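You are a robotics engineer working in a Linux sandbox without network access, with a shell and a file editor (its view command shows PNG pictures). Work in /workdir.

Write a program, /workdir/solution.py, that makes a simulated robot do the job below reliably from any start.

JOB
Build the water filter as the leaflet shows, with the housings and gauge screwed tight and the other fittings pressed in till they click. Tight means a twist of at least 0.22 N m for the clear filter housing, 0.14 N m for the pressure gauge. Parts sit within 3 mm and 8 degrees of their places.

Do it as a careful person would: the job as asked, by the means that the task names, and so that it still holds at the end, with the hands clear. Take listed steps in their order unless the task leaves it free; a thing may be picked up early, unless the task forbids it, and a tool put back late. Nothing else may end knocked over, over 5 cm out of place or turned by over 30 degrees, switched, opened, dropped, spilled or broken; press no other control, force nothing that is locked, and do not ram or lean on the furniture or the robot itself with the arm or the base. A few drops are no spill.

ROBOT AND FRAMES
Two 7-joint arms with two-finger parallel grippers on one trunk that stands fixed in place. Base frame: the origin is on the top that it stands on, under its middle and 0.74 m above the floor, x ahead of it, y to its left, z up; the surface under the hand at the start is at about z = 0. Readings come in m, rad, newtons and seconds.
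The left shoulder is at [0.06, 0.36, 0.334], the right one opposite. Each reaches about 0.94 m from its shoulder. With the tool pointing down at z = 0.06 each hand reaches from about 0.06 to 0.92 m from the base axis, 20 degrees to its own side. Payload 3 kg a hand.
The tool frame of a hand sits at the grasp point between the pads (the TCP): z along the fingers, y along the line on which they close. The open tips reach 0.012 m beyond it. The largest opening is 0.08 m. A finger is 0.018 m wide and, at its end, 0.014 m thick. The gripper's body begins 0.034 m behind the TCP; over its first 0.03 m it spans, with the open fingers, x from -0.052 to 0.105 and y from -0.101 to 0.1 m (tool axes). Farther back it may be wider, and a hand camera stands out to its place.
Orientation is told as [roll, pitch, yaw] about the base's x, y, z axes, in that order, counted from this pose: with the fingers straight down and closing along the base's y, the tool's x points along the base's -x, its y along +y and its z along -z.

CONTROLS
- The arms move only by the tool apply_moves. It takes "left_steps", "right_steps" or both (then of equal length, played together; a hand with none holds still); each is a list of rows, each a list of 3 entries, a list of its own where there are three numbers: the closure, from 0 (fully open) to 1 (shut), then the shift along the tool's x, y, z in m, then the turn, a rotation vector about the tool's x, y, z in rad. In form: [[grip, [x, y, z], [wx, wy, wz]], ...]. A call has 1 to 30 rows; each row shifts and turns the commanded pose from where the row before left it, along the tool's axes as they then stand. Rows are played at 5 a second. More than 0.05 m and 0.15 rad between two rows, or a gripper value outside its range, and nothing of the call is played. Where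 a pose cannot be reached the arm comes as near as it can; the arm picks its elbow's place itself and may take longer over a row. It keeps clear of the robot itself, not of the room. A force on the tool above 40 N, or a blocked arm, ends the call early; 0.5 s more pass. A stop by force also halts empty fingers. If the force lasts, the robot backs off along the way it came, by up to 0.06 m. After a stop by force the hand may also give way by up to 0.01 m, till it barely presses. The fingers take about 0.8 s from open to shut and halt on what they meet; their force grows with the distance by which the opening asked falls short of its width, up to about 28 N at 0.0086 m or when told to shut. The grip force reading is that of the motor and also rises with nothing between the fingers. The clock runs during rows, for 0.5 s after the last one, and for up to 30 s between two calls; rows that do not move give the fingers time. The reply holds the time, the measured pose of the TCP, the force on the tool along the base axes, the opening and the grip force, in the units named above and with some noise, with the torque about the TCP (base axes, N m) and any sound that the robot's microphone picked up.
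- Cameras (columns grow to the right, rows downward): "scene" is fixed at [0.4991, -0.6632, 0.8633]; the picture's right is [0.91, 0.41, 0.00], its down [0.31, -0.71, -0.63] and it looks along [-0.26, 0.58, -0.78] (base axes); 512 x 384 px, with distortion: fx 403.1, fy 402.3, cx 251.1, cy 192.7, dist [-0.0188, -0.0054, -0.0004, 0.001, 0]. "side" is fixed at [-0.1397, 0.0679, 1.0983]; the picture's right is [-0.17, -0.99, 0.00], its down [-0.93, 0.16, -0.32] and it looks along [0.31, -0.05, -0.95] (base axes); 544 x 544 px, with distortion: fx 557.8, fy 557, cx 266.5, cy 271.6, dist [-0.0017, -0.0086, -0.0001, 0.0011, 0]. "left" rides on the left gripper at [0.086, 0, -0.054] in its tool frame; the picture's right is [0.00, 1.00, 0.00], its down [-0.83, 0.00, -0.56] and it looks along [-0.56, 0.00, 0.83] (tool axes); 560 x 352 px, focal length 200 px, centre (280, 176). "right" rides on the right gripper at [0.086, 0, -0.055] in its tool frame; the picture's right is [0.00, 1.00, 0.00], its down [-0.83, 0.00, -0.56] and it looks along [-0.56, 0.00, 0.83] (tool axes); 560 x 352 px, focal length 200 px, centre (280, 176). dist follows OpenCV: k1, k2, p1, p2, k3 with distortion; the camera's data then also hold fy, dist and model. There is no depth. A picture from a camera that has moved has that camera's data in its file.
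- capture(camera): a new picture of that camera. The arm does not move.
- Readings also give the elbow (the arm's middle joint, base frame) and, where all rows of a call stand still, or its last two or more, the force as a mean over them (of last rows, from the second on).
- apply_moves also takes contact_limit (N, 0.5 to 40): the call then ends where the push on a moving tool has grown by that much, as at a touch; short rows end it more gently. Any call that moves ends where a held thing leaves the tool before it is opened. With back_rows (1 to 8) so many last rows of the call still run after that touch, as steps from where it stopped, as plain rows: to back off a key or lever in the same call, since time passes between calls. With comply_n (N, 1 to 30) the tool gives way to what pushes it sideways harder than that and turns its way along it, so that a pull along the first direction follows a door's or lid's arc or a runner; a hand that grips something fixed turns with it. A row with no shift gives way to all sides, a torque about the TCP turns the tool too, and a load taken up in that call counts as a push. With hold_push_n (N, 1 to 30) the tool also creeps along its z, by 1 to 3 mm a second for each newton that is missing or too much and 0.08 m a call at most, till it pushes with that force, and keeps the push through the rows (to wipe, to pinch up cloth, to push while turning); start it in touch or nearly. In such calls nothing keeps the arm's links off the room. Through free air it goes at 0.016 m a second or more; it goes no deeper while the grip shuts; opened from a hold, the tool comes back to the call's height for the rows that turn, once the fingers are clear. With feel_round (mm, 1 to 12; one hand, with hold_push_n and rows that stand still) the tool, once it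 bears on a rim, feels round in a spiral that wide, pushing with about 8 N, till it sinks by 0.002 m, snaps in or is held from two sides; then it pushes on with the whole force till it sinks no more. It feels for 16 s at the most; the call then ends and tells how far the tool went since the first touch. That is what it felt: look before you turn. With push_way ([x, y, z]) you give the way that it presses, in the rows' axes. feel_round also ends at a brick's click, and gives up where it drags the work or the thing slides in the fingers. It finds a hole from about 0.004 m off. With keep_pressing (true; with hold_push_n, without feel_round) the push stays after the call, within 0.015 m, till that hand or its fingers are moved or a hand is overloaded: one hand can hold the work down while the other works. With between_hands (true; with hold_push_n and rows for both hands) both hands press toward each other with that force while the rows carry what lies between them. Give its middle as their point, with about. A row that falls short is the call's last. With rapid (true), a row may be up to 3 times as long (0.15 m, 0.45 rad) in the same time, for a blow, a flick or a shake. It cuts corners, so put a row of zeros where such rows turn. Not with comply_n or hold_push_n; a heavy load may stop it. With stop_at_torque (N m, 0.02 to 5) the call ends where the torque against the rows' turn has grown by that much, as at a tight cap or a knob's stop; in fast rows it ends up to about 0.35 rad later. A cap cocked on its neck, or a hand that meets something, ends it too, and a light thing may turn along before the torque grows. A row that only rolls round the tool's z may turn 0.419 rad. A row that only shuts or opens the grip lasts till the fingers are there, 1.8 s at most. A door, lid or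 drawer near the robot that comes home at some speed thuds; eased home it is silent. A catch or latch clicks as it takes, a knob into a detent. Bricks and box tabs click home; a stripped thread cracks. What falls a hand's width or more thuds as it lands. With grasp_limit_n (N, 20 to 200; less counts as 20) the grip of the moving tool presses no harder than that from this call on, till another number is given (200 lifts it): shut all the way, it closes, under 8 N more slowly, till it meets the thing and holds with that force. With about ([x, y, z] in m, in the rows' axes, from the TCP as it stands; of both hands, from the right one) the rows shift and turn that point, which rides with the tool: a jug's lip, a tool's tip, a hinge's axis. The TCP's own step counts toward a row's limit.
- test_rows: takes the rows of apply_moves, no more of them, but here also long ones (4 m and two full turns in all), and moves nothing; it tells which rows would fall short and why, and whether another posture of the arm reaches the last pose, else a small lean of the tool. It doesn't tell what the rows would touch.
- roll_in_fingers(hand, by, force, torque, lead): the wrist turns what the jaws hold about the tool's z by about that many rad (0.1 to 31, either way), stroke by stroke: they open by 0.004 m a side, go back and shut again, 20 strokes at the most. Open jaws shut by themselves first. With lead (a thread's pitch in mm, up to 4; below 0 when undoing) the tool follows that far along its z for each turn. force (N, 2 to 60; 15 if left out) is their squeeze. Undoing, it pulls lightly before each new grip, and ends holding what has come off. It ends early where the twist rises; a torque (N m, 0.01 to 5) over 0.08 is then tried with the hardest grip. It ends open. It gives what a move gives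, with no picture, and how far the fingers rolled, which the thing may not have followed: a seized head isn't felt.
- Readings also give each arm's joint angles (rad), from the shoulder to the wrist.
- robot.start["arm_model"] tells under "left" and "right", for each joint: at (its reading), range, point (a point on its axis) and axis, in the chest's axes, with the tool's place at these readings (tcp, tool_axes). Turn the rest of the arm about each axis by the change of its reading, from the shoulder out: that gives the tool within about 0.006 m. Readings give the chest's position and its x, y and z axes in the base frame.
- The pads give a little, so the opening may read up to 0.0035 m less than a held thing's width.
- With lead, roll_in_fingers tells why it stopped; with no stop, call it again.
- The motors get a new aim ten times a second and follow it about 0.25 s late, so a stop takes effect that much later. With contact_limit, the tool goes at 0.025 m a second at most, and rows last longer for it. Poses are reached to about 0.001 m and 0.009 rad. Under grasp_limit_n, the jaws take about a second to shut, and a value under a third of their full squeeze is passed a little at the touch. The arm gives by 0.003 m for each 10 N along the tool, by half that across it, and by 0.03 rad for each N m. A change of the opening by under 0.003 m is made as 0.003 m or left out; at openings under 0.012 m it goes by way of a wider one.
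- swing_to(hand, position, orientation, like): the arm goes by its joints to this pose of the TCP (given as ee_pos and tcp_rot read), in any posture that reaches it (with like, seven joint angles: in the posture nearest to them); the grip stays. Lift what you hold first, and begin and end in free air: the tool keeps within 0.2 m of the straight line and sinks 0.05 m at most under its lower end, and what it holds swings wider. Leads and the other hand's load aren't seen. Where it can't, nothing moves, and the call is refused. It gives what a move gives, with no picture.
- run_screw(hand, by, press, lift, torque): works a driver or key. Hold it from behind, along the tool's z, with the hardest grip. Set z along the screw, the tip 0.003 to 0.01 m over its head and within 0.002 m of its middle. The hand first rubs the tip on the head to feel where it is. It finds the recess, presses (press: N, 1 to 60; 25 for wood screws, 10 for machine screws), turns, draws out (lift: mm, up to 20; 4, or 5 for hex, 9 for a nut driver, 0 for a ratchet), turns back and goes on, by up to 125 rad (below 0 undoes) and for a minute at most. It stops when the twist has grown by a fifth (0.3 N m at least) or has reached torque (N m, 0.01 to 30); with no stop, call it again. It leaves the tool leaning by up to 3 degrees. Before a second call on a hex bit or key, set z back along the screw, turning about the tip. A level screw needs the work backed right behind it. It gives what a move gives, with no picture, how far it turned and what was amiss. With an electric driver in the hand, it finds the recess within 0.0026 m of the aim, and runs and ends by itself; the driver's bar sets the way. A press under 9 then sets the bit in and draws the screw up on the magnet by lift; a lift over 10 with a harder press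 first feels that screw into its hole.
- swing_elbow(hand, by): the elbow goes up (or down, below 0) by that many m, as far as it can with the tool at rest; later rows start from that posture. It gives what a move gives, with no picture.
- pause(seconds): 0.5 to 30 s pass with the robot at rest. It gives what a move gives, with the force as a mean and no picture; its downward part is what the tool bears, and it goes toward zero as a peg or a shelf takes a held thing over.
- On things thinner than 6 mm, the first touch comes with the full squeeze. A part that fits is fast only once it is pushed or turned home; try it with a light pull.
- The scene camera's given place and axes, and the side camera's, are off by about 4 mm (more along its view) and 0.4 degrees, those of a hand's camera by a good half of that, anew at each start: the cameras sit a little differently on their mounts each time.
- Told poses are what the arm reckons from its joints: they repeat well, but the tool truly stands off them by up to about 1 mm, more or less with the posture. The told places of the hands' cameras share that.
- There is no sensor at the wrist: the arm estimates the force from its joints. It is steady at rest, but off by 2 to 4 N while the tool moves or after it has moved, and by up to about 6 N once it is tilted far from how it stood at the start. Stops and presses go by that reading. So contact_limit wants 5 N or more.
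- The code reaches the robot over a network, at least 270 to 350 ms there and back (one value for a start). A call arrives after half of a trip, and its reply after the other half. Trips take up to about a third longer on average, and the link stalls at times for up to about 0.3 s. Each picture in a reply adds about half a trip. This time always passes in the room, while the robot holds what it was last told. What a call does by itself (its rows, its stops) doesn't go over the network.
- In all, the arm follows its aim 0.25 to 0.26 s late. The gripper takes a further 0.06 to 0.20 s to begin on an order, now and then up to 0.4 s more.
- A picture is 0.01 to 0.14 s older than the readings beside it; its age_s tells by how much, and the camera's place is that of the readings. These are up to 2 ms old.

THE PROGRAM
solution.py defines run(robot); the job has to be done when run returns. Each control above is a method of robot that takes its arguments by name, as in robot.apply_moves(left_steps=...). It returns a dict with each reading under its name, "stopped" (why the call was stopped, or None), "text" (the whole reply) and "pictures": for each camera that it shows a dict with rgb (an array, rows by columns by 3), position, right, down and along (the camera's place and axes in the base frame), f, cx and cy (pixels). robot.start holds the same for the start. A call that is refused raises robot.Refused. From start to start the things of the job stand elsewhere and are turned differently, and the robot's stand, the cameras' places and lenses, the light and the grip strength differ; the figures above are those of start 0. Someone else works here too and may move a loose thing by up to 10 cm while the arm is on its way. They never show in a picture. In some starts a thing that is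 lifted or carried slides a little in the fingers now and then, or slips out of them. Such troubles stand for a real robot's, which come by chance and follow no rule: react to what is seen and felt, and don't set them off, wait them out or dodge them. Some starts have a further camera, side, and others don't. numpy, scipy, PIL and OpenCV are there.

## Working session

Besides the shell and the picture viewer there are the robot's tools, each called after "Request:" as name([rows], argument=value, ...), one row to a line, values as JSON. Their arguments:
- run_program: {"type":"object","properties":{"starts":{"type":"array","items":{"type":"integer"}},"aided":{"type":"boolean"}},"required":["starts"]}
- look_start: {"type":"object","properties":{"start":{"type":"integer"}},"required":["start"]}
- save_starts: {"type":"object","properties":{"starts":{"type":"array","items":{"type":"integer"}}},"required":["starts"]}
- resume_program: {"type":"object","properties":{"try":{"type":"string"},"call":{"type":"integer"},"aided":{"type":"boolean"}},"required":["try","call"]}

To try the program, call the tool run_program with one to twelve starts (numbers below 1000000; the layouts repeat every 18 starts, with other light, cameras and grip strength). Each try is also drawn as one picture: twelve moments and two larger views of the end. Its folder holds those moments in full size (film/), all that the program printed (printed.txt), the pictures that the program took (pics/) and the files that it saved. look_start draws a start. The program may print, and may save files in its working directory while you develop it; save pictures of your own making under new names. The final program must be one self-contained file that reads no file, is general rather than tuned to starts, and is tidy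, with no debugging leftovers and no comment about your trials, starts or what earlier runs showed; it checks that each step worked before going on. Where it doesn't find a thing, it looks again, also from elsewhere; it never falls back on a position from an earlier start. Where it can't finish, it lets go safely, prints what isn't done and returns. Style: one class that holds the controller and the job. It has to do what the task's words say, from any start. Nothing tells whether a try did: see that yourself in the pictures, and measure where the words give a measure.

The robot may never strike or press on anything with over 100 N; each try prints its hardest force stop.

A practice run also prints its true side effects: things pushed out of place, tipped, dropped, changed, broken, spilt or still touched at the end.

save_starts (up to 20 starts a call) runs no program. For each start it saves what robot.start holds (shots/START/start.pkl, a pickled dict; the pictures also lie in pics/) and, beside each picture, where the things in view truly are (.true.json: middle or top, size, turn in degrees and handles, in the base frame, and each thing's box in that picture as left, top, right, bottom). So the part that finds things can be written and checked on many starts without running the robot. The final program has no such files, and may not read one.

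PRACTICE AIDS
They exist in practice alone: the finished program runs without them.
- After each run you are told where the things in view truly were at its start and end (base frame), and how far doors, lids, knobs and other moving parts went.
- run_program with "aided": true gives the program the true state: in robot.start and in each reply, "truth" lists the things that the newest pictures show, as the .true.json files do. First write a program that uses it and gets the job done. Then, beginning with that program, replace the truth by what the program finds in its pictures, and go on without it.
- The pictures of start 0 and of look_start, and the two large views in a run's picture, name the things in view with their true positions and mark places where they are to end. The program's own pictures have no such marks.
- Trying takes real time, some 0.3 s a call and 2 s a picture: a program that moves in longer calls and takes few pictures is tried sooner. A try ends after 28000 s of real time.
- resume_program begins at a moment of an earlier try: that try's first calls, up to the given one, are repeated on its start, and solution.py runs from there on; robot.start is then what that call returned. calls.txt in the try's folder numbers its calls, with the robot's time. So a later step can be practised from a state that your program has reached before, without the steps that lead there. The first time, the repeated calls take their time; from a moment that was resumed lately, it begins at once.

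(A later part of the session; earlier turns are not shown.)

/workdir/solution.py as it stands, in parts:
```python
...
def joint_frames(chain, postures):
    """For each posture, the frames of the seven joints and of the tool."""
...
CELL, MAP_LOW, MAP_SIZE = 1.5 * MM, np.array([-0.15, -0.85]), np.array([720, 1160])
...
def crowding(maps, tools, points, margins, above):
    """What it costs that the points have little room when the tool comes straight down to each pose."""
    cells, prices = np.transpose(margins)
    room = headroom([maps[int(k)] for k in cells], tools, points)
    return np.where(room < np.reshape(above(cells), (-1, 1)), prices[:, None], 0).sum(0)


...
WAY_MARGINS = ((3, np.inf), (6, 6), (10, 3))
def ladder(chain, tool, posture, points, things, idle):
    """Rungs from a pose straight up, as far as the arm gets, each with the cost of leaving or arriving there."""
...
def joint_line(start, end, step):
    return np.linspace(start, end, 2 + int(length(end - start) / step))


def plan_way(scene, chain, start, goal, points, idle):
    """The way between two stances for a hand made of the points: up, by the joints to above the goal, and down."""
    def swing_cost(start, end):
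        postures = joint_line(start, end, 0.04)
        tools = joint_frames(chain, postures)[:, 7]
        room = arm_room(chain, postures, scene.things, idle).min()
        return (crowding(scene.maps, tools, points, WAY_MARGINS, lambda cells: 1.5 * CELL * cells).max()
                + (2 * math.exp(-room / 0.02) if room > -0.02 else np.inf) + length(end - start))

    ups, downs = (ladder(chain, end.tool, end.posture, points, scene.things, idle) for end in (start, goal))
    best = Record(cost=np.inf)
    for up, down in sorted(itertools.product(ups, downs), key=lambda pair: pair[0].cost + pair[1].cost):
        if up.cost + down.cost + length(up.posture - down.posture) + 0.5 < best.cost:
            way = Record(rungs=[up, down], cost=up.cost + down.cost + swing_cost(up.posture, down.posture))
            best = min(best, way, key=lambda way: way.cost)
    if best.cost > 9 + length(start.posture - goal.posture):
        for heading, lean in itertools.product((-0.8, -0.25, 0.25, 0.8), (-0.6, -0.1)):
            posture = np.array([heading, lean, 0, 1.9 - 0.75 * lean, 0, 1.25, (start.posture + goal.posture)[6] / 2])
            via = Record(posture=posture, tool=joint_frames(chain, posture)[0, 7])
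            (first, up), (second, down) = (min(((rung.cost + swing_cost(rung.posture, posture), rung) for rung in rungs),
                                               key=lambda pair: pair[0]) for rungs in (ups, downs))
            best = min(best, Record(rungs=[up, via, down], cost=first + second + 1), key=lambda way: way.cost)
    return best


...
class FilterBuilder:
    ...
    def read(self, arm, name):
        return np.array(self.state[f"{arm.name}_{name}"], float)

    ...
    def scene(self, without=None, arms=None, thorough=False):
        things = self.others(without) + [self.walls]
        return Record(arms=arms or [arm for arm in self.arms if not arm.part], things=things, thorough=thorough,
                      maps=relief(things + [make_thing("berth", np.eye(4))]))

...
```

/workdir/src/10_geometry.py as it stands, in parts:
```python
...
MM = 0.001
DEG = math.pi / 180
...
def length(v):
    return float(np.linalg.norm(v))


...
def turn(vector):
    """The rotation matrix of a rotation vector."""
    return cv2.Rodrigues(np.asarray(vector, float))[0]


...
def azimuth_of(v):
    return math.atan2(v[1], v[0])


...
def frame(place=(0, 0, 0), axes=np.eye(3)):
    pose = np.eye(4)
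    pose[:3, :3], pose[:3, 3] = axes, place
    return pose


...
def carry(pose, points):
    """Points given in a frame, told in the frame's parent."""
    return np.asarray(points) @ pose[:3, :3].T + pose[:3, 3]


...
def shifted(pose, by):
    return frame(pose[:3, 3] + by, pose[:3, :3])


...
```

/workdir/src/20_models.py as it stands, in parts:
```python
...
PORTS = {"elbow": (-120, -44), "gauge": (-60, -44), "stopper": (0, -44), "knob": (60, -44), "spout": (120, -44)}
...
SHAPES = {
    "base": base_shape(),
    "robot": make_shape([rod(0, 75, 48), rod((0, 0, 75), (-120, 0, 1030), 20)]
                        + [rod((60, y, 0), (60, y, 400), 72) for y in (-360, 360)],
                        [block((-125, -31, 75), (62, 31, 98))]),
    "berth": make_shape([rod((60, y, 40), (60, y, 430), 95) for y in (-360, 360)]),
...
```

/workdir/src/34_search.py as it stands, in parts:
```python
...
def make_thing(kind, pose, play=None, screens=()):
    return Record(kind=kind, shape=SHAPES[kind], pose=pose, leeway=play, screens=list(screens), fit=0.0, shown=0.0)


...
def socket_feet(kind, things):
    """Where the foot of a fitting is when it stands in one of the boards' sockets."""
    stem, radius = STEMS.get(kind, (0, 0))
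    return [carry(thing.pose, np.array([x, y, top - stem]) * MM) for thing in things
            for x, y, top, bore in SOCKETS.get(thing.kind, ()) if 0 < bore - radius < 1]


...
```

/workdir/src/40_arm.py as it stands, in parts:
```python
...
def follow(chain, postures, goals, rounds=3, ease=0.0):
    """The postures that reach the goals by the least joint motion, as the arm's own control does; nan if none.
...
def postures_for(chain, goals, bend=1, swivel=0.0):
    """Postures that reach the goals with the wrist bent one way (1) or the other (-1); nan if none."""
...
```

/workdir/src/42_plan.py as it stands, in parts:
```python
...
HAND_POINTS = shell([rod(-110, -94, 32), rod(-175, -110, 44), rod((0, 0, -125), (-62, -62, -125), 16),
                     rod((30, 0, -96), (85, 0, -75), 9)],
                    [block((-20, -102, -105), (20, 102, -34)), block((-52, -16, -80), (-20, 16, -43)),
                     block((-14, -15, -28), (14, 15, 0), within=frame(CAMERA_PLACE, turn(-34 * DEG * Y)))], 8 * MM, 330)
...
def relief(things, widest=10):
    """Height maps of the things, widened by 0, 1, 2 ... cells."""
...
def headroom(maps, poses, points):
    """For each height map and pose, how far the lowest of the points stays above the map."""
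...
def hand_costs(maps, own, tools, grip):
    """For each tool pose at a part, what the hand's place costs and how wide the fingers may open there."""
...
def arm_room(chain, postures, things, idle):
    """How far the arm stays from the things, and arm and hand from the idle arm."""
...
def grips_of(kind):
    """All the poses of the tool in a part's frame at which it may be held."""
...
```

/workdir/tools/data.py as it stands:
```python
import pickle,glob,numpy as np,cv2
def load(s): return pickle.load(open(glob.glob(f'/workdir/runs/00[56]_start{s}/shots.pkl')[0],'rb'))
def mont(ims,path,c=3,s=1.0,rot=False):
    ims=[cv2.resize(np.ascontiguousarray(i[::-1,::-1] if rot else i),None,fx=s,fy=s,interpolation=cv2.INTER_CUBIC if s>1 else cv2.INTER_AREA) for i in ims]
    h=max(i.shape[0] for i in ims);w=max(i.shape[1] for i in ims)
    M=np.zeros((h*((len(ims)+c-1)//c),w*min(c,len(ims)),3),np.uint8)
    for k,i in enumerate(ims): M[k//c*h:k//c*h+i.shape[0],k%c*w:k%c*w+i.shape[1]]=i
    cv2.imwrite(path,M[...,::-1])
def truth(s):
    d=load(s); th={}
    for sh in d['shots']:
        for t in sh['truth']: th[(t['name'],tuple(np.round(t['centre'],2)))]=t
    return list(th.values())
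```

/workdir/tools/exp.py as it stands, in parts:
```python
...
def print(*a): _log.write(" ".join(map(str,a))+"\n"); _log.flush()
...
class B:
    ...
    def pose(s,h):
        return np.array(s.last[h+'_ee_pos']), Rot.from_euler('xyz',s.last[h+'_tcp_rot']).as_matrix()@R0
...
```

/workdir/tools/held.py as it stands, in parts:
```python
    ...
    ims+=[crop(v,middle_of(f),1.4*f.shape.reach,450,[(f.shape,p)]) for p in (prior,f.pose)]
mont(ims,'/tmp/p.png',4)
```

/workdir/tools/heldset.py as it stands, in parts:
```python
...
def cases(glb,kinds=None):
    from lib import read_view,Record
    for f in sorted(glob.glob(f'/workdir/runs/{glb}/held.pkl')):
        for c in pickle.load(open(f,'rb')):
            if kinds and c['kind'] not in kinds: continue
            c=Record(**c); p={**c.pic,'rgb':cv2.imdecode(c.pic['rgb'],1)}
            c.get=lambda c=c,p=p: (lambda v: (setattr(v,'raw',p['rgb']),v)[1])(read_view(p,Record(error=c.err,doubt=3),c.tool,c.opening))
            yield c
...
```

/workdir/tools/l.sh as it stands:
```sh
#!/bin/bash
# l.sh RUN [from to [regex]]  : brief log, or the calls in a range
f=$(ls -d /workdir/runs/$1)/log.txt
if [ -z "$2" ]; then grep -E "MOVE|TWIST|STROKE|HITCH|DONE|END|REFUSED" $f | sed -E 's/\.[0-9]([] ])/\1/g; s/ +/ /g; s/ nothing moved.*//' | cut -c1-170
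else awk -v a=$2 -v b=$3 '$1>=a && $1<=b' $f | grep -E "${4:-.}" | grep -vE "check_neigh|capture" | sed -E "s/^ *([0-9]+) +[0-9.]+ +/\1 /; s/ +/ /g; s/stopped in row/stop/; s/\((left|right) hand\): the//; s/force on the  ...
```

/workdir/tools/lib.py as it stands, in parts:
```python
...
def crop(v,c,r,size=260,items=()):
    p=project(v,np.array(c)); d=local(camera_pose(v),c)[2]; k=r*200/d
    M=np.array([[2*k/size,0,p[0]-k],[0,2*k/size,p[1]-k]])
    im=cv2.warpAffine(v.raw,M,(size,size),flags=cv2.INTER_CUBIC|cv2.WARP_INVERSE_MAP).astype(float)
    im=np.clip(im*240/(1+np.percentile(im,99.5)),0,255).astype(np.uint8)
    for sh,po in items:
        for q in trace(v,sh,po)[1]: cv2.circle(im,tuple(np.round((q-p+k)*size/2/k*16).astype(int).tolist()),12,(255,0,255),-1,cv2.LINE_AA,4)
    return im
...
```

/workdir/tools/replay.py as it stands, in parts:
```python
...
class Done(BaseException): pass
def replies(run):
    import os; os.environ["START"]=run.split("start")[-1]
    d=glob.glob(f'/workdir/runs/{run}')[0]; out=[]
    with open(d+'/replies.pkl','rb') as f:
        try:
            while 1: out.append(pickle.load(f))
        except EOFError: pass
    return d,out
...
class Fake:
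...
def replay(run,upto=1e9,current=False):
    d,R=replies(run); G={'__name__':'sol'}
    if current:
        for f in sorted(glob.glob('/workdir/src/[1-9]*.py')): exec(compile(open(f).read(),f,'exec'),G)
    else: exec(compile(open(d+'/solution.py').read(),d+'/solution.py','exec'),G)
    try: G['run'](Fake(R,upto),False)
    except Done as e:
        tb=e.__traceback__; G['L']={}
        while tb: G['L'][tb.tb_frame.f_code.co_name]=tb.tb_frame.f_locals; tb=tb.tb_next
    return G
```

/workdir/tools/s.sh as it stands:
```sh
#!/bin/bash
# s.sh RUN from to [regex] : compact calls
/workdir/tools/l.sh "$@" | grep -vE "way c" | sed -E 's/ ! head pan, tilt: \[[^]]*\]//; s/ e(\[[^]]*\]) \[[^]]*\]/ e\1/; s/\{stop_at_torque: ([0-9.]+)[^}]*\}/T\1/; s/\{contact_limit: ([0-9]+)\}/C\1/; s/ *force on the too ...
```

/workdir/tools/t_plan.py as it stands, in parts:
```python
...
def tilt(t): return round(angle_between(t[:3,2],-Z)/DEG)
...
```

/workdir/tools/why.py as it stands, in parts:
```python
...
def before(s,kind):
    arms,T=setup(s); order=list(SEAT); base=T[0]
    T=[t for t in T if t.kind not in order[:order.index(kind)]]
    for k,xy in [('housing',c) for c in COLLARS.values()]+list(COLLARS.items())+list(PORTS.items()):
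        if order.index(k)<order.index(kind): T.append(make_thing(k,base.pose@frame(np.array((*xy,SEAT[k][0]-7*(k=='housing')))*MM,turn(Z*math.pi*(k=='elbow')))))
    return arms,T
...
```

```bash
cd /workdir/tools; export OMP_NUM_THREADS=1; cat > /tmp/a.py <<'F'
from why import *
arms,T=before(0,'elbow'); O=[t for t in T if t.kind!='elbow']
P=T[0].pose@frame(np.array((*PORTS['elbow'],35.7))*MM,turn(Z*math.pi))
maps=relief(O+[make_thing('berth',np.eye(4))]); own=relief([make_thing('elbow',P)],2)
for g in grips_of('elbow'):
    t=P@g.pose
    if tilt(t)>26 or g.width<.03 or (tilt(t) and t[1,2]<0): continue
    print(tilt(t),'cam',round(azimuth_of(t[:3,0])/DEG),g.cost,'hand',hand_costs(maps,own,t[None],g)[0], 'bad pts',[(round(headroom([relief([x])[2]],t[None],HAND_POINTS)[0,0]*1e3),x.kind) for x in O if headroom([relief([x])[2]],t[None],HAND_POINTS)[0,0]<0.004])
    for a in arms:
        for st in itertools.product((1,-1),(0,-.7,.7,-1.1,1.1)):
            q=postures_for(a.chain,t[None],*st)
            if np.isfinite(q).all() and arm_room(a.chain,q,O,a.idle_twin)[0]>0:
                q2=follow(a.chain,follow(a.chain,q,shifted(t,.026*Z)),shifted(t,.052*Z)); q1=follow(a.chain,q,shifted(t,.026*Z))
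                print('    ',a.name,st,q[0],[round(arm_room(a.chain,x,O,a.idle_twin)[0]*1e3) if np.isfinite(x).all() else None for x in (q,q1,q2)])
F
python < /tmp/a.py | sed 's/np.float64//g'
```

```text
15 cam -95 0.0 hand [1.64] bad pts []
     left (1, 1.1) [ 0.33  0.72  1.12  2.39 -0.91  0.96 -2.63] [19, 18, 18]
     right (1, 1.1) [ 0.05  0.29  1.08  2.85 -2.12  0.18  1.71] [45, 45, None]
0 cam -95 0.0 hand [6.8] bad pts []
     left (1, 0.7) [ 0.69  0.35  0.7   2.59 -0.68  0.36 -2.79] [15, 5, -8]
     left (1, 1.1) [ 0.24  0.65  1.11  2.53 -1.16  0.64 -2.48] [42, 43, 40]
     left (-1, 1.1) [ 0.81  0.31  0.6   2.6  -0.57  0.33 -2.87] [6, -3, -15]
     right (1, 1.1) [ 0.13  0.14  1.13  2.97 -0.85  0.17  0.62] [42, None, None]
25 cam -95 1.0 hand [1.89] bad pts []
20 cam -95 1.0 hand [1.35] bad pts []
     left (1, 1.1) [ 0.37  0.72  1.12  2.33 -0.82  1.06 -2.68] [10, 10, 10]
15 cam -95 1.0 hand [1.64] bad pts []
     left (1, 1.1) [ 0.34  0.67  1.12  2.39 -0.85  0.94 -2.67] [16, 15, 14]
     right (1, 1.1) [ 0.14  0.19  1.02  2.84 -2.14  0.09  1.79] [45, 45, 45]
10 cam -95 1.0 hand [3.17] bad pts []
     left (1, 1.1) [ 0.31  0.63  1.12  2.45 -0.9   0.81 -2.64] [19, 17, 16]
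     right (1, 1.1) [ 0.29  0.13  0.86  2.89 -1.7   0.04  1.35] [45, None, None]
0 cam 85 0.0 hand [inf] bad pts [(-6, 'housing')]
     left (1, 0.7) [ 0.69  0.35  0.7   2.59 -0.68  0.36  0.35] [15, 5, -8]
     left (1, 1.1) [ 0.24  0.65  1.11  2.53 -1.16  0.64  0.66] [42, 43, 40]
     left (-1, 1.1) [ 0.81  0.31  0.6   2.6  -0.57  0.33  0.28] [6, -3, -15]
     right (1, 1.1) [ 0.13  0.14  1.13  2.97 -0.85  0.17 -2.53] [42, None, None]
15 cam 85 0.0 hand [2.91] bad pts []
     left (1, 1.1) [ 0.33  0.72  1.12  2.39 -0.91  0.96  0.51] [19, 18, 18]
     right (1, 0.7) [ 0.59  0.18  0.63  2.78 -2.35  0.05 -1.07] [45, 45, None]
     right (1, 1.1) [ 0.05  0.29  1.08  2.85 -2.12  0.18 -1.43] [45, 45, None]
10 cam 85 1.0 hand [2.85] bad pts []
     left (1, 1.1) [ 0.31  0.63  1.12  2.45 -0.9   0.81  0.5 ] [19, 17, 16]
     right (1, 1.1) [ 0.29  0.13  0.86  2.89 -1.7   0.04 -1.79] [45, None, None]
15 cam 85 1.0 hand [0.91] bad pts []
     left (1, 1.1) [ 0.34  0.67  1.12  2.4  -0.85  0.94  0.47] [16, 15, 14]
     right (1, 0.7) [ 0.77  0.13  0.48  2.77 -2.39 -0.   -0.99] [45, None, None]
     right (1, 1.1) [ 0.14  0.19  1.02  2.84 -2.14  0.09 -1.35] [45, 45, 45]
20 cam 85 1.0 hand [1.] bad pts []
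     left (1, 1.1) [ 0.37  0.72  1.12  2.33 -0.82  1.06  0.47] [10, 10, 10]
     right (1, 0.7) [ 0.58  0.12  0.75  2.77 -2.73  0.07 -0.58] [30, None, None]
     right (1, 1.1) [ 0.05  0.22  1.16  2.83 -2.45  0.15 -1.02] [45, None, None]
25 cam 85 1.0 hand [0.31] bad pts []
```

```bash
cd /workdir/tools; ./s.sh 019_start10 43 65 | grep -vE "swing|track"| awk '!/refit_ring/ || !s[$1]++' | cut -c1-150; ./s.sh 019_start11 50 54 | grep -vE "swing|track|refit"| cut -c1-150; cat rings.py; ./s.sh 019_start5 76 108 "MOVE|limit|check_s|refit_ring" | cut -c1-150
```

```text
43 prior ring [376.6 -62.5 71.2] err[0.6 0.5 0.2] tilt 0.1/0
43 fitted ring s1.41 f0.92 d[-0.1 -0.2 -0.1] [376.5 -62.7 71.1] err[0.5 0.3 0.1] tilt 0.0/0
44 . r 5 C8 [395.1 -81.3 69.1] op 1.9
45 . r 5 [395.8 -81.9 108.9] op 9.9
46 refit_ring ring s0.68 f0.42 d[0.1 0.2 0.0] [377.1 -62.6 35.9] err[1.1 0.4 -8.1] tilt 0.0/16
46 MOVE poke right [352.1 -65.4 70.9] tilt0 op0 c0.2
47 . r 2 [395.2 -81.6 169.4] op 9.9
49 . r 1 [351.9 -65.3 160.6] op 0.0
50 . r 2 [352.2 -65.8 101.1] op 0.0
52 . r 1 [352.4 -64.3 73.8] op 0.0
53 . r 8 C12 [352.9 -64.9 65.8] e[0.5 -0.5 7.1] op 0.0 stop 8
54 . r 3 [352.2 -64.0 120.5] op 0.0
55 refit_ring ring s0.59 f0.48 d[-0.1 0.1 0.0] [377.2 -61.6 35.7] err[1.2 1.4 -8.3] tilt 0.0/15
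55 MOVE poke right [352.6 -64.9 70.7] tilt0 op0 c0.2
56 . r 1 [352.2 -63.9 120.2] op 12.2
57 . r 1 [351.6 -64.2 150.2] op 12.2
58 . r 1 [352.7 -64.7 160.8] op 12.2
59 . r 1 [352.7 -64.7 160.7] op 0.0
60 . r 2 [352.0 -63.9 100.8] e[-0.6 1.0 0.1] op 0.0
62 . r 1 [353.0 -64.9 74.0] op 0.0
63 . r 8 C12 [353.0 -64.7 63.4] e[0.3 0.1 4.8] op 0.0 stop 8   at 40 N 
64 . r 3 [351.9 -64.8 121.2] op 0.0
65 refit_ring ring s0.94 f0.77 d[-0.2 -0.3 -0.0] [377.2 -62.1 35.7] err[2.2 0.9 -0.3] tilt 0.0/0
65 DONE ring 
65 MOVE ring right [220.4 102.2 31.6] tilt30 op14 c0.8 -> right [280.8 -81.2 70.3] tilt30 op10 c1.6 final w4 z16 gc2.5 cpu30 real328
51 . l 1 [389.5 -112.1 74.5] op 0.0 
52 . l 8 C12 [388.6 -112.2 63.2] e[-1.1 -0.7 4.3] op 0.0 ! stop 8   at 40 N 
53 . l 3 [389.7 -111.5 121.5] op 0.0 
54 DONE ring 
54 MOVE ring right [283.6 256.3 31.6] tilt30 op14 c0.6 -> right [352.3 -99.6 70.6] tilt30 op10 c1.6 final w4 z16 gc2.5 cpu27 real299
import re,glob,sys,numpy as np
V=lambda s:np.array(s.split(),float)
for f in sorted(glob.glob('/workdir/runs/'+sys.argv[1]+'/log.txt')):
    L=open(f).read().split('\n'); out=[]
    for i,l in enumerate(L):
        if 'fit refit_ring' in l and 'fit refit_ring' not in L[i-1]:
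            seat=V(re.findall(r'\] \[([^]]*)\] err',l)[0]) if ' err' in l else None
            if seat is None: continue
            tilt=float(re.findall(r'tilt [\d.]+/(\d+)',l)[0]); fd=float(re.findall(r' f([\d.]+)',l)[0])
            fh=max(float(re.findall(r' f([\d.]+)',m)[0]) for m in L[i+1:i+13])
            mv=[m for m in L[:i] if 'MOVE' in m][-1]
            if 'poke' in mv: out.append(f"[poke t{tilt:.0f} {fd:.2f}/{fh:.2f}]"); continue
            c8=[m for m in L[:i] if 'contact_limit' in m][-1]; tcp=V(re.findall(r'\[([^]]*)\]',c8)[0])
            lean=re.findall(r'tilt(\d+)',mv)[-1]; gc=re.findall(r'gc([\d.]+)',mv)[0]; d=(tcp-seat)[:2]
            s=f"\n   {l.split()[0]} lean{lean} gc{gc} r{np.linalg.norm(d):.1f} z{tcp[2]:.0f} t{tilt:.0f} {fd:.2f}/{fh:.2f}"
            nx=[m for m in L[i:] if 'MOVE' in m][:1]
            if nx and 'poke' in nx[0]:
                p=(V(re.findall(r'\[([^]]*)\]',nx[0])[0])-seat)[:2]; s+=' high%+.0f'%((np.degrees(np.arctan2(p[1],p[0])-np.arctan2(d[1],d[0]))+180)%360-180)
            out.append(s)
    print(f.split('/')[3],*out)
77 . r 5 C8 [373.1 19.9 72.4] op 1.7 
79 refit_ring ring s0.71 f0.41 d[0.1 0.0 0.0] [362.4 43.7 36.1] err[-0.6 -0.3 -8.9] tilt 0.0/15
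79 MOVE poke right [339.9 32.6 71.1] tilt0 op0 c0.2
86 . r 8 C12 [339.6 31.4 65.9] e[-0.3 -0.2 6.9] op 0.0 ! stop 8
88 refit_ring ring s0.61 f0.48 d[0.1 0.0 0.0] [362.2 42.7 36.0] err[-0.8 -1.3 -9.0] tilt 0.0/14
88 MOVE poke right [339.9 31.3 71.0] tilt0 op0 c0.2
96 . r 8 C12 [340.0 30.9 65.1] e[-0.0 -0.6 6.1] op 0.0 ! stop 8
98 refit_ring ring s0.62 f0.49 d[-0.0 0.3 0.0] [362.2 42.9 36.0] err[-0.8 -1.1 -8.0] tilt 0.0/13
98 MOVE poke right [339.7 31.6 71.0] tilt0 op0 c0.2
106 . r 8 C12 [339.9 31.4 63.4] e[0.2 -0.3 4.5] op 0.0 ! stop 8
108 refit_ring ring s0.94 f0.77 d[-0.3 -0.4 -0.0] [361.7 42.4 36.0] err[-0.3 -1.6 -0.0] tilt 0.0/0
108 MOVE cream right [328.1 -490.1 21.1] tilt44 op64 c1.1 -> right [195.4 -0.2 106.8] tilt45 op64 c3.7 final w40 z70 gc0.3 cpu40 real444
```

```bash
cd /workdir/tools; export OMP_NUM_THREADS=1; cat > /tmp/a.py <<'F'
from replay import *
for run,call in (('019_start4',121),('019_start0',76)):
    d,R=replies(run); G={'__name__':'sol'}; exec(compile(open(d+'/solution.py').read(),d+'/solution.py','exec'),G); f=G['plan_way']; globals().update({k:v for k,v in G.items() if k not in('run','G')})
    def g(scene,chain,start,goal,points,idle):
        w=f(scene,chain,start,goal,points,idle)
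        if w.cost==np.inf:
            np.set_printoptions(precision=2)
            ups,downs=(ladder(chain,e.tool,e.posture,points,scene.things,idle) for e in (start,goal)); print(run,start.posture,goal.posture,len(ups),len(downs))
            for a,b in ((ups[-1],downs[-1]),(ups[len(ups)//2],downs[len(downs)//2])):
                P=joint_line(a.posture,b.posture,.04); T=joint_frames(chain,P)[:,7]
                print('  crowd',crowding(scene.maps,T,points,WAY_MARGINS,lambda c:1.5*CELL*c).max(),'room things',arm_room(chain,P,scene.things,scene.things[0]).min().round(3),'idle',arm_room(chain,P,[],idle)[::6].round(3))
            raise Done()
        return w
    G['plan_way']=g
    try: G['run'](Fake(R,call),False)
    except Done: pass
F
python < /tmp/a.py
```

```text
019_start4 [1.16 1.04 0.06 1.01 0.51 1.2  1.23] [1.15 0.04 0.   2.59 0.06 1.03 0.06] 3 12
  crowd 0.0 room things 0.045 idle [-0.01 -0.06 -0.06 -0.05 -0.02  0.02  0.04  0.04  0.04  0.04]
  crowd 3.0 room things 0.045 idle [ 0.01 -0.01 -0.05 -0.04 -0.01  0.02  0.    0.04  0.04  0.04]
019_start0 [-0.23 -0.6  -0.02  2.35 -0.01  1.25  0.01] [ 0.33  1.16  0.92  2.08 -0.29  0.1   1.88] 11 4
  crowd inf room things -0.094 idle [0.04 0.04 0.04 0.04 0.04 0.04 0.04 0.04 0.04 0.04 0.04 0.04 0.04 0.04 0.  ]
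  crowd inf room things -0.024 idle [0.04 0.04 0.04 0.04 0.04 0.04 0.04 0.04 0.04 0.04 0.04 0.04 0.04 0.01]
```

```bash
cd /workdir; grep -h "track .* board" runs/01[89]*/log.txt | sed -E 's/ +/ /g; s/fit track //; s/ tilt.*yaw/ yaw/; s/\] \[[^]]*\] err/] err/' | cut -d' ' -f2,4- | paste - - | cut -c1-200
```

```text
406 grey board s1.08 f0.62 d[0.9 0.4 -0.2] err[0.9 0.1 -0.2] yaw -94.3/-94.0	408 grey board s1.06 f0.62 d[0.4 0.7 -0.4] err[1.3 0.8 -0.4] yaw -94.1/-94.0
684 blue board s1.27 f0.71 d[-4.0 -3.5 -0.0] err[3.7 -0.3 -0.5] yaw -94.5/-95.0	386 blue board s0.99 f0.63 d[0.7 2.9 -0.2] err[-0.5 2.2 -0.7] yaw -87.4/-87.0
388 blue board s0.91 f0.57 d[0.4 0.1 -0.5] err[-0.1 2.3 -1.0] yaw -87.7/-87.0	414 grey board s1.06 f0.65 d[-0.1 -0.1 -0.2] [386.9 -202.1 10.8] tilt0.0
416 grey board s1.11 f0.75 d[0.5 -0.4 -0.7] [387.4 -202.5 10.3] tilt0.0	444 blue board s1.19 f0.76 d[0.1 -1.4 -0.1] err[0.1 0.9 -0.6] yaw -87.5/-87.0
446 blue board s1.27 f0.72 d[-2.1 -0.3 -0.2] err[-2.1 0.6 -0.7] yaw -87.4/-87.0	448 blue board s1.20 f0.66 d[-1.2 0.6 -0.2] err[-3.3 1.2 -0.7] yaw -87.5/-87.0
477 blue board s1.30 f0.67 d[-0.1 -0.3 -0.0] err[-3.4 0.9 -0.5] yaw -87.4/-87.0	479 blue board s1.22 f0.71 d[-0.3 1.2 0.0] err[-3.7 2.0 -0.5] yaw -87.6/-87.0
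528 blue board s0.96 f0.57 d[0.7 1.0 -0.0] err[-3.0 3.1 -0.5] yaw -87.3/-87.0	530 blue board s0.87 f0.60 d[-0.3 1.4 -0.4] err[-3.3 4.5 -0.9] yaw -86.8/-87.0
556 blue board s1.28 f0.75 d[2.2 -4.6 -0.2] err[-1.0 -0.1 -0.7] yaw -87.4/-87.0	558 blue board s1.24 f0.72 d[0.1 0.6 -0.5] err[-0.9 0.5 -1.0] yaw -87.7/-87.0
585 blue board s1.29 f0.75 d[-0.4 -0.6 -0.2] err[-1.3 -0.1 -0.7] yaw -87.6/-87.0	587 blue board s1.37 f0.81 d[0.2 0.2 -0.8] err[-1.1 0.1 -1.3] yaw -87.6/-87.0
614 grey board s0.90 f0.63 d[0.4 1.0 -0.1] [387.8 -201.5 10.9] tilt0.0	616 grey board s0.86 f0.61 d[0.9 1.4 -0.1] [388.8 -200.1 10.9] tilt0.0
492 grey board s1.29 f0.69 d[0.0 0.2 -0.2] err[-0.8 1.0 -0.2] yaw -90.8/-91.0	494 grey board s1.30 f0.79 d[0.8 -0.0 -0.6] err[0.0 0.9 -0.6] yaw -90.7/-91.0
285 grey board s1.18 f0.79 d[-0.7 -0.3 -0.1] err[-1.0 -0.1 -0.1] yaw -88.8/-89.0	287 grey board s1.27 f0.73 d[0.1 0.6 -0.1] err[-0.2 0.8 -0.1] yaw -88.9/-89.0
370 grey board s1.15 f0.66 d[2.3 0.6 -0.1] err[2.5 0.7 -0.1] yaw -93.7/-94.0	373 grey board s1.10 f0.70 d[2.1 0.6 -0.1] err[2.3 0.7 -0.1] yaw -93.8/-94.0
375 grey board s1.17 f0.68 d[3.0 -0.3 -0.1] err[3.2 -0.3 -0.1] yaw -93.8/-94.0	358 grey board s0.73 f0.42 d[1.7 1.5 -0.1] err[-2.4 -2.6 -0.1] yaw -89.7/-89.0
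360 grey board s0.58 f0.37 d[1.3 1.2 -0.3] err[-2.8 -3.0 -0.3] yaw -90.5/-89.0	372 grey board s1.10 f0.74 d[0.6 -2.2 -0.3] err[1.5 -1.9 -0.3] yaw -89.4/-89.0
533 grey board s1.69 f0.75 d[0.7 -1.9 -0.0] err[1.6 -1.7 -0.0] yaw -88.9/-89.0	535 grey board s1.38 f0.78 d[2.3 -1.9 -0.1] err[3.1 -1.6 -0.1] yaw -88.8/-89.0
330 grey board s1.35 f0.80 d[0.3 -1.3 -0.1] err[-0.6 -1.6 -0.1] yaw -86.3/-86.0	332 grey board s1.16 f0.66 d[0.9 -0.4 -0.1] err[0.0 -0.7 -0.1] yaw -86.4/-86.0
335 grey board s1.45 f0.81 d[0.7 1.3 -0.4] err[-0.1 1.1 -0.4] yaw -86.5/-86.0	337 grey board s1.48 f0.80 d[1.1 0.7 -0.6] err[0.3 0.4 -0.6] yaw -86.4/-86.0
344 grey board s1.04 f0.64 d[1.6 -2.4 -0.1] err[-1.1 7.1 -0.1] yaw -86.3/-86.0	353 grey board s1.03 f0.58 d[1.5 -2.0 -0.1] err[-1.3 7.5 -0.1] yaw -86.5/-86.0
399 grey board s1.04 f0.60 d[1.8 -1.2 -0.1] err[-0.9 8.2 -0.1] yaw -86.4/-86.0	401 grey board s0.87 f0.42 d[1.9 -2.1 -0.1] err[-0.8 7.3 -0.1] yaw -86.4/-86.0
437 grey board s0.69 f0.33 d[5.6 0.4 -0.0] err[-1.2 8.8 -0.0] yaw -85.7/-87.0	439 grey board s0.48 f0.19 d[1.3 0.7 -0.1] err[-5.5 9.1 -0.1] yaw -86.2/-87.0
448 grey board s1.32 f0.78 d[0.9 0.5 -0.3] err[0.1 -0.9 -0.3] yaw -86.6/-87.0	450 grey board s1.49 f0.82 d[1.2 1.1 -0.8] err[0.5 -0.3 -0.8] yaw -86.6/-87.0
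351 grey board s1.23 f0.77 d[-0.5 0.2 -0.1] err[-0.7 0.2 -0.1] yaw -90.0/-90.0	353 grey board s1.11 f0.70 d[0.1 0.4 -0.3] err[-0.1 0.4 -0.3] yaw -90.0/-90.0
320 grey board s1.24 f0.81 d[-0.1 1.1 -0.3] err[0.6 0.9 -0.3] yaw -89.9/-90.0	323 grey board s1.28 f0.76 d[0.2 0.1 -0.1] err[0.9 -0.2 -0.1] yaw -90.0/-90.0
325 grey board s1.21 f0.68 d[0.8 -0.8 -0.3] err[1.5 -1.0 -0.3] yaw -90.1/-90.0	346 grey board s1.18 f0.72 d[0.8 0.3 -0.0] err[-0.1 0.4 -0.0] yaw -89.7/-90.0
348 grey board s1.33 f0.75 d[-0.2 -1.3 -0.4] err[-1.1 -1.3 -0.4] yaw -89.7/-90.0	350 grey board s1.13 f0.59 d[0.8 0.4 -0.3] err[-0.2 0.5 -0.3] yaw -89.7/-90.0
352 grey board s1.11 f0.73 d[1.1 1.3 -0.1] err[0.0 -0.5 -0.1] yaw -90.1/-90.0	354 grey board s1.11 f0.65 d[1.1 1.2 -0.3] err[-0.0 -0.6 -0.3] yaw -89.6/-90.0
304 grey board s1.15 f0.70 d[0.7 0.4 -0.2] err[1.3 -0.2 -0.2] yaw -95.1/-95.0	306 grey board s1.25 f0.74 d[0.5 0.3 -0.4] err[1.2 -0.4 -0.4] yaw -95.2/-95.0
```

```bash
cd /workdir/tools; export OMP_NUM_THREADS=1; cat > /tmp/a.py <<'F'
from lib import *
from replay import replies
import heldset
ims=[]; last=None
for c in heldset.cases('01[89]*',['elbow','gauge','stopper']):
    if (c.run[2:],c.call) in (('9_start11',370),('9_start11',375),('9_start14',358),('9_start14',360),('9_start17',399),('9_start10',285),('9_start4',323),('8_start12',386),('8_start12',444),('9_start5',346)):
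        T=[t for t in replies(c.run)[1][c.call][2]['truth'] if 'board' in t['name']]; v=c.get(); mid=carry(c.pose,SHAPES[c.kind].middle)
        B=[make_thing(t['name'].split()[0]+' board',frame((*t['centre'][:2],0),turn(t['yaw']*DEG*Z))) for t in T]
        b,f=min([(b,f) for b in B for f in socket_feet(c.kind,[b])],key=lambda x:length((x[1]-mid)[:2]))
        ims.append(crop(v,f+0.008*Z,0.035,360,[(b.shape,b.pose)]))
mont(ims,'/tmp/p.png',5)
F
python < /tmp/a.py
```

```text
(no output)
```

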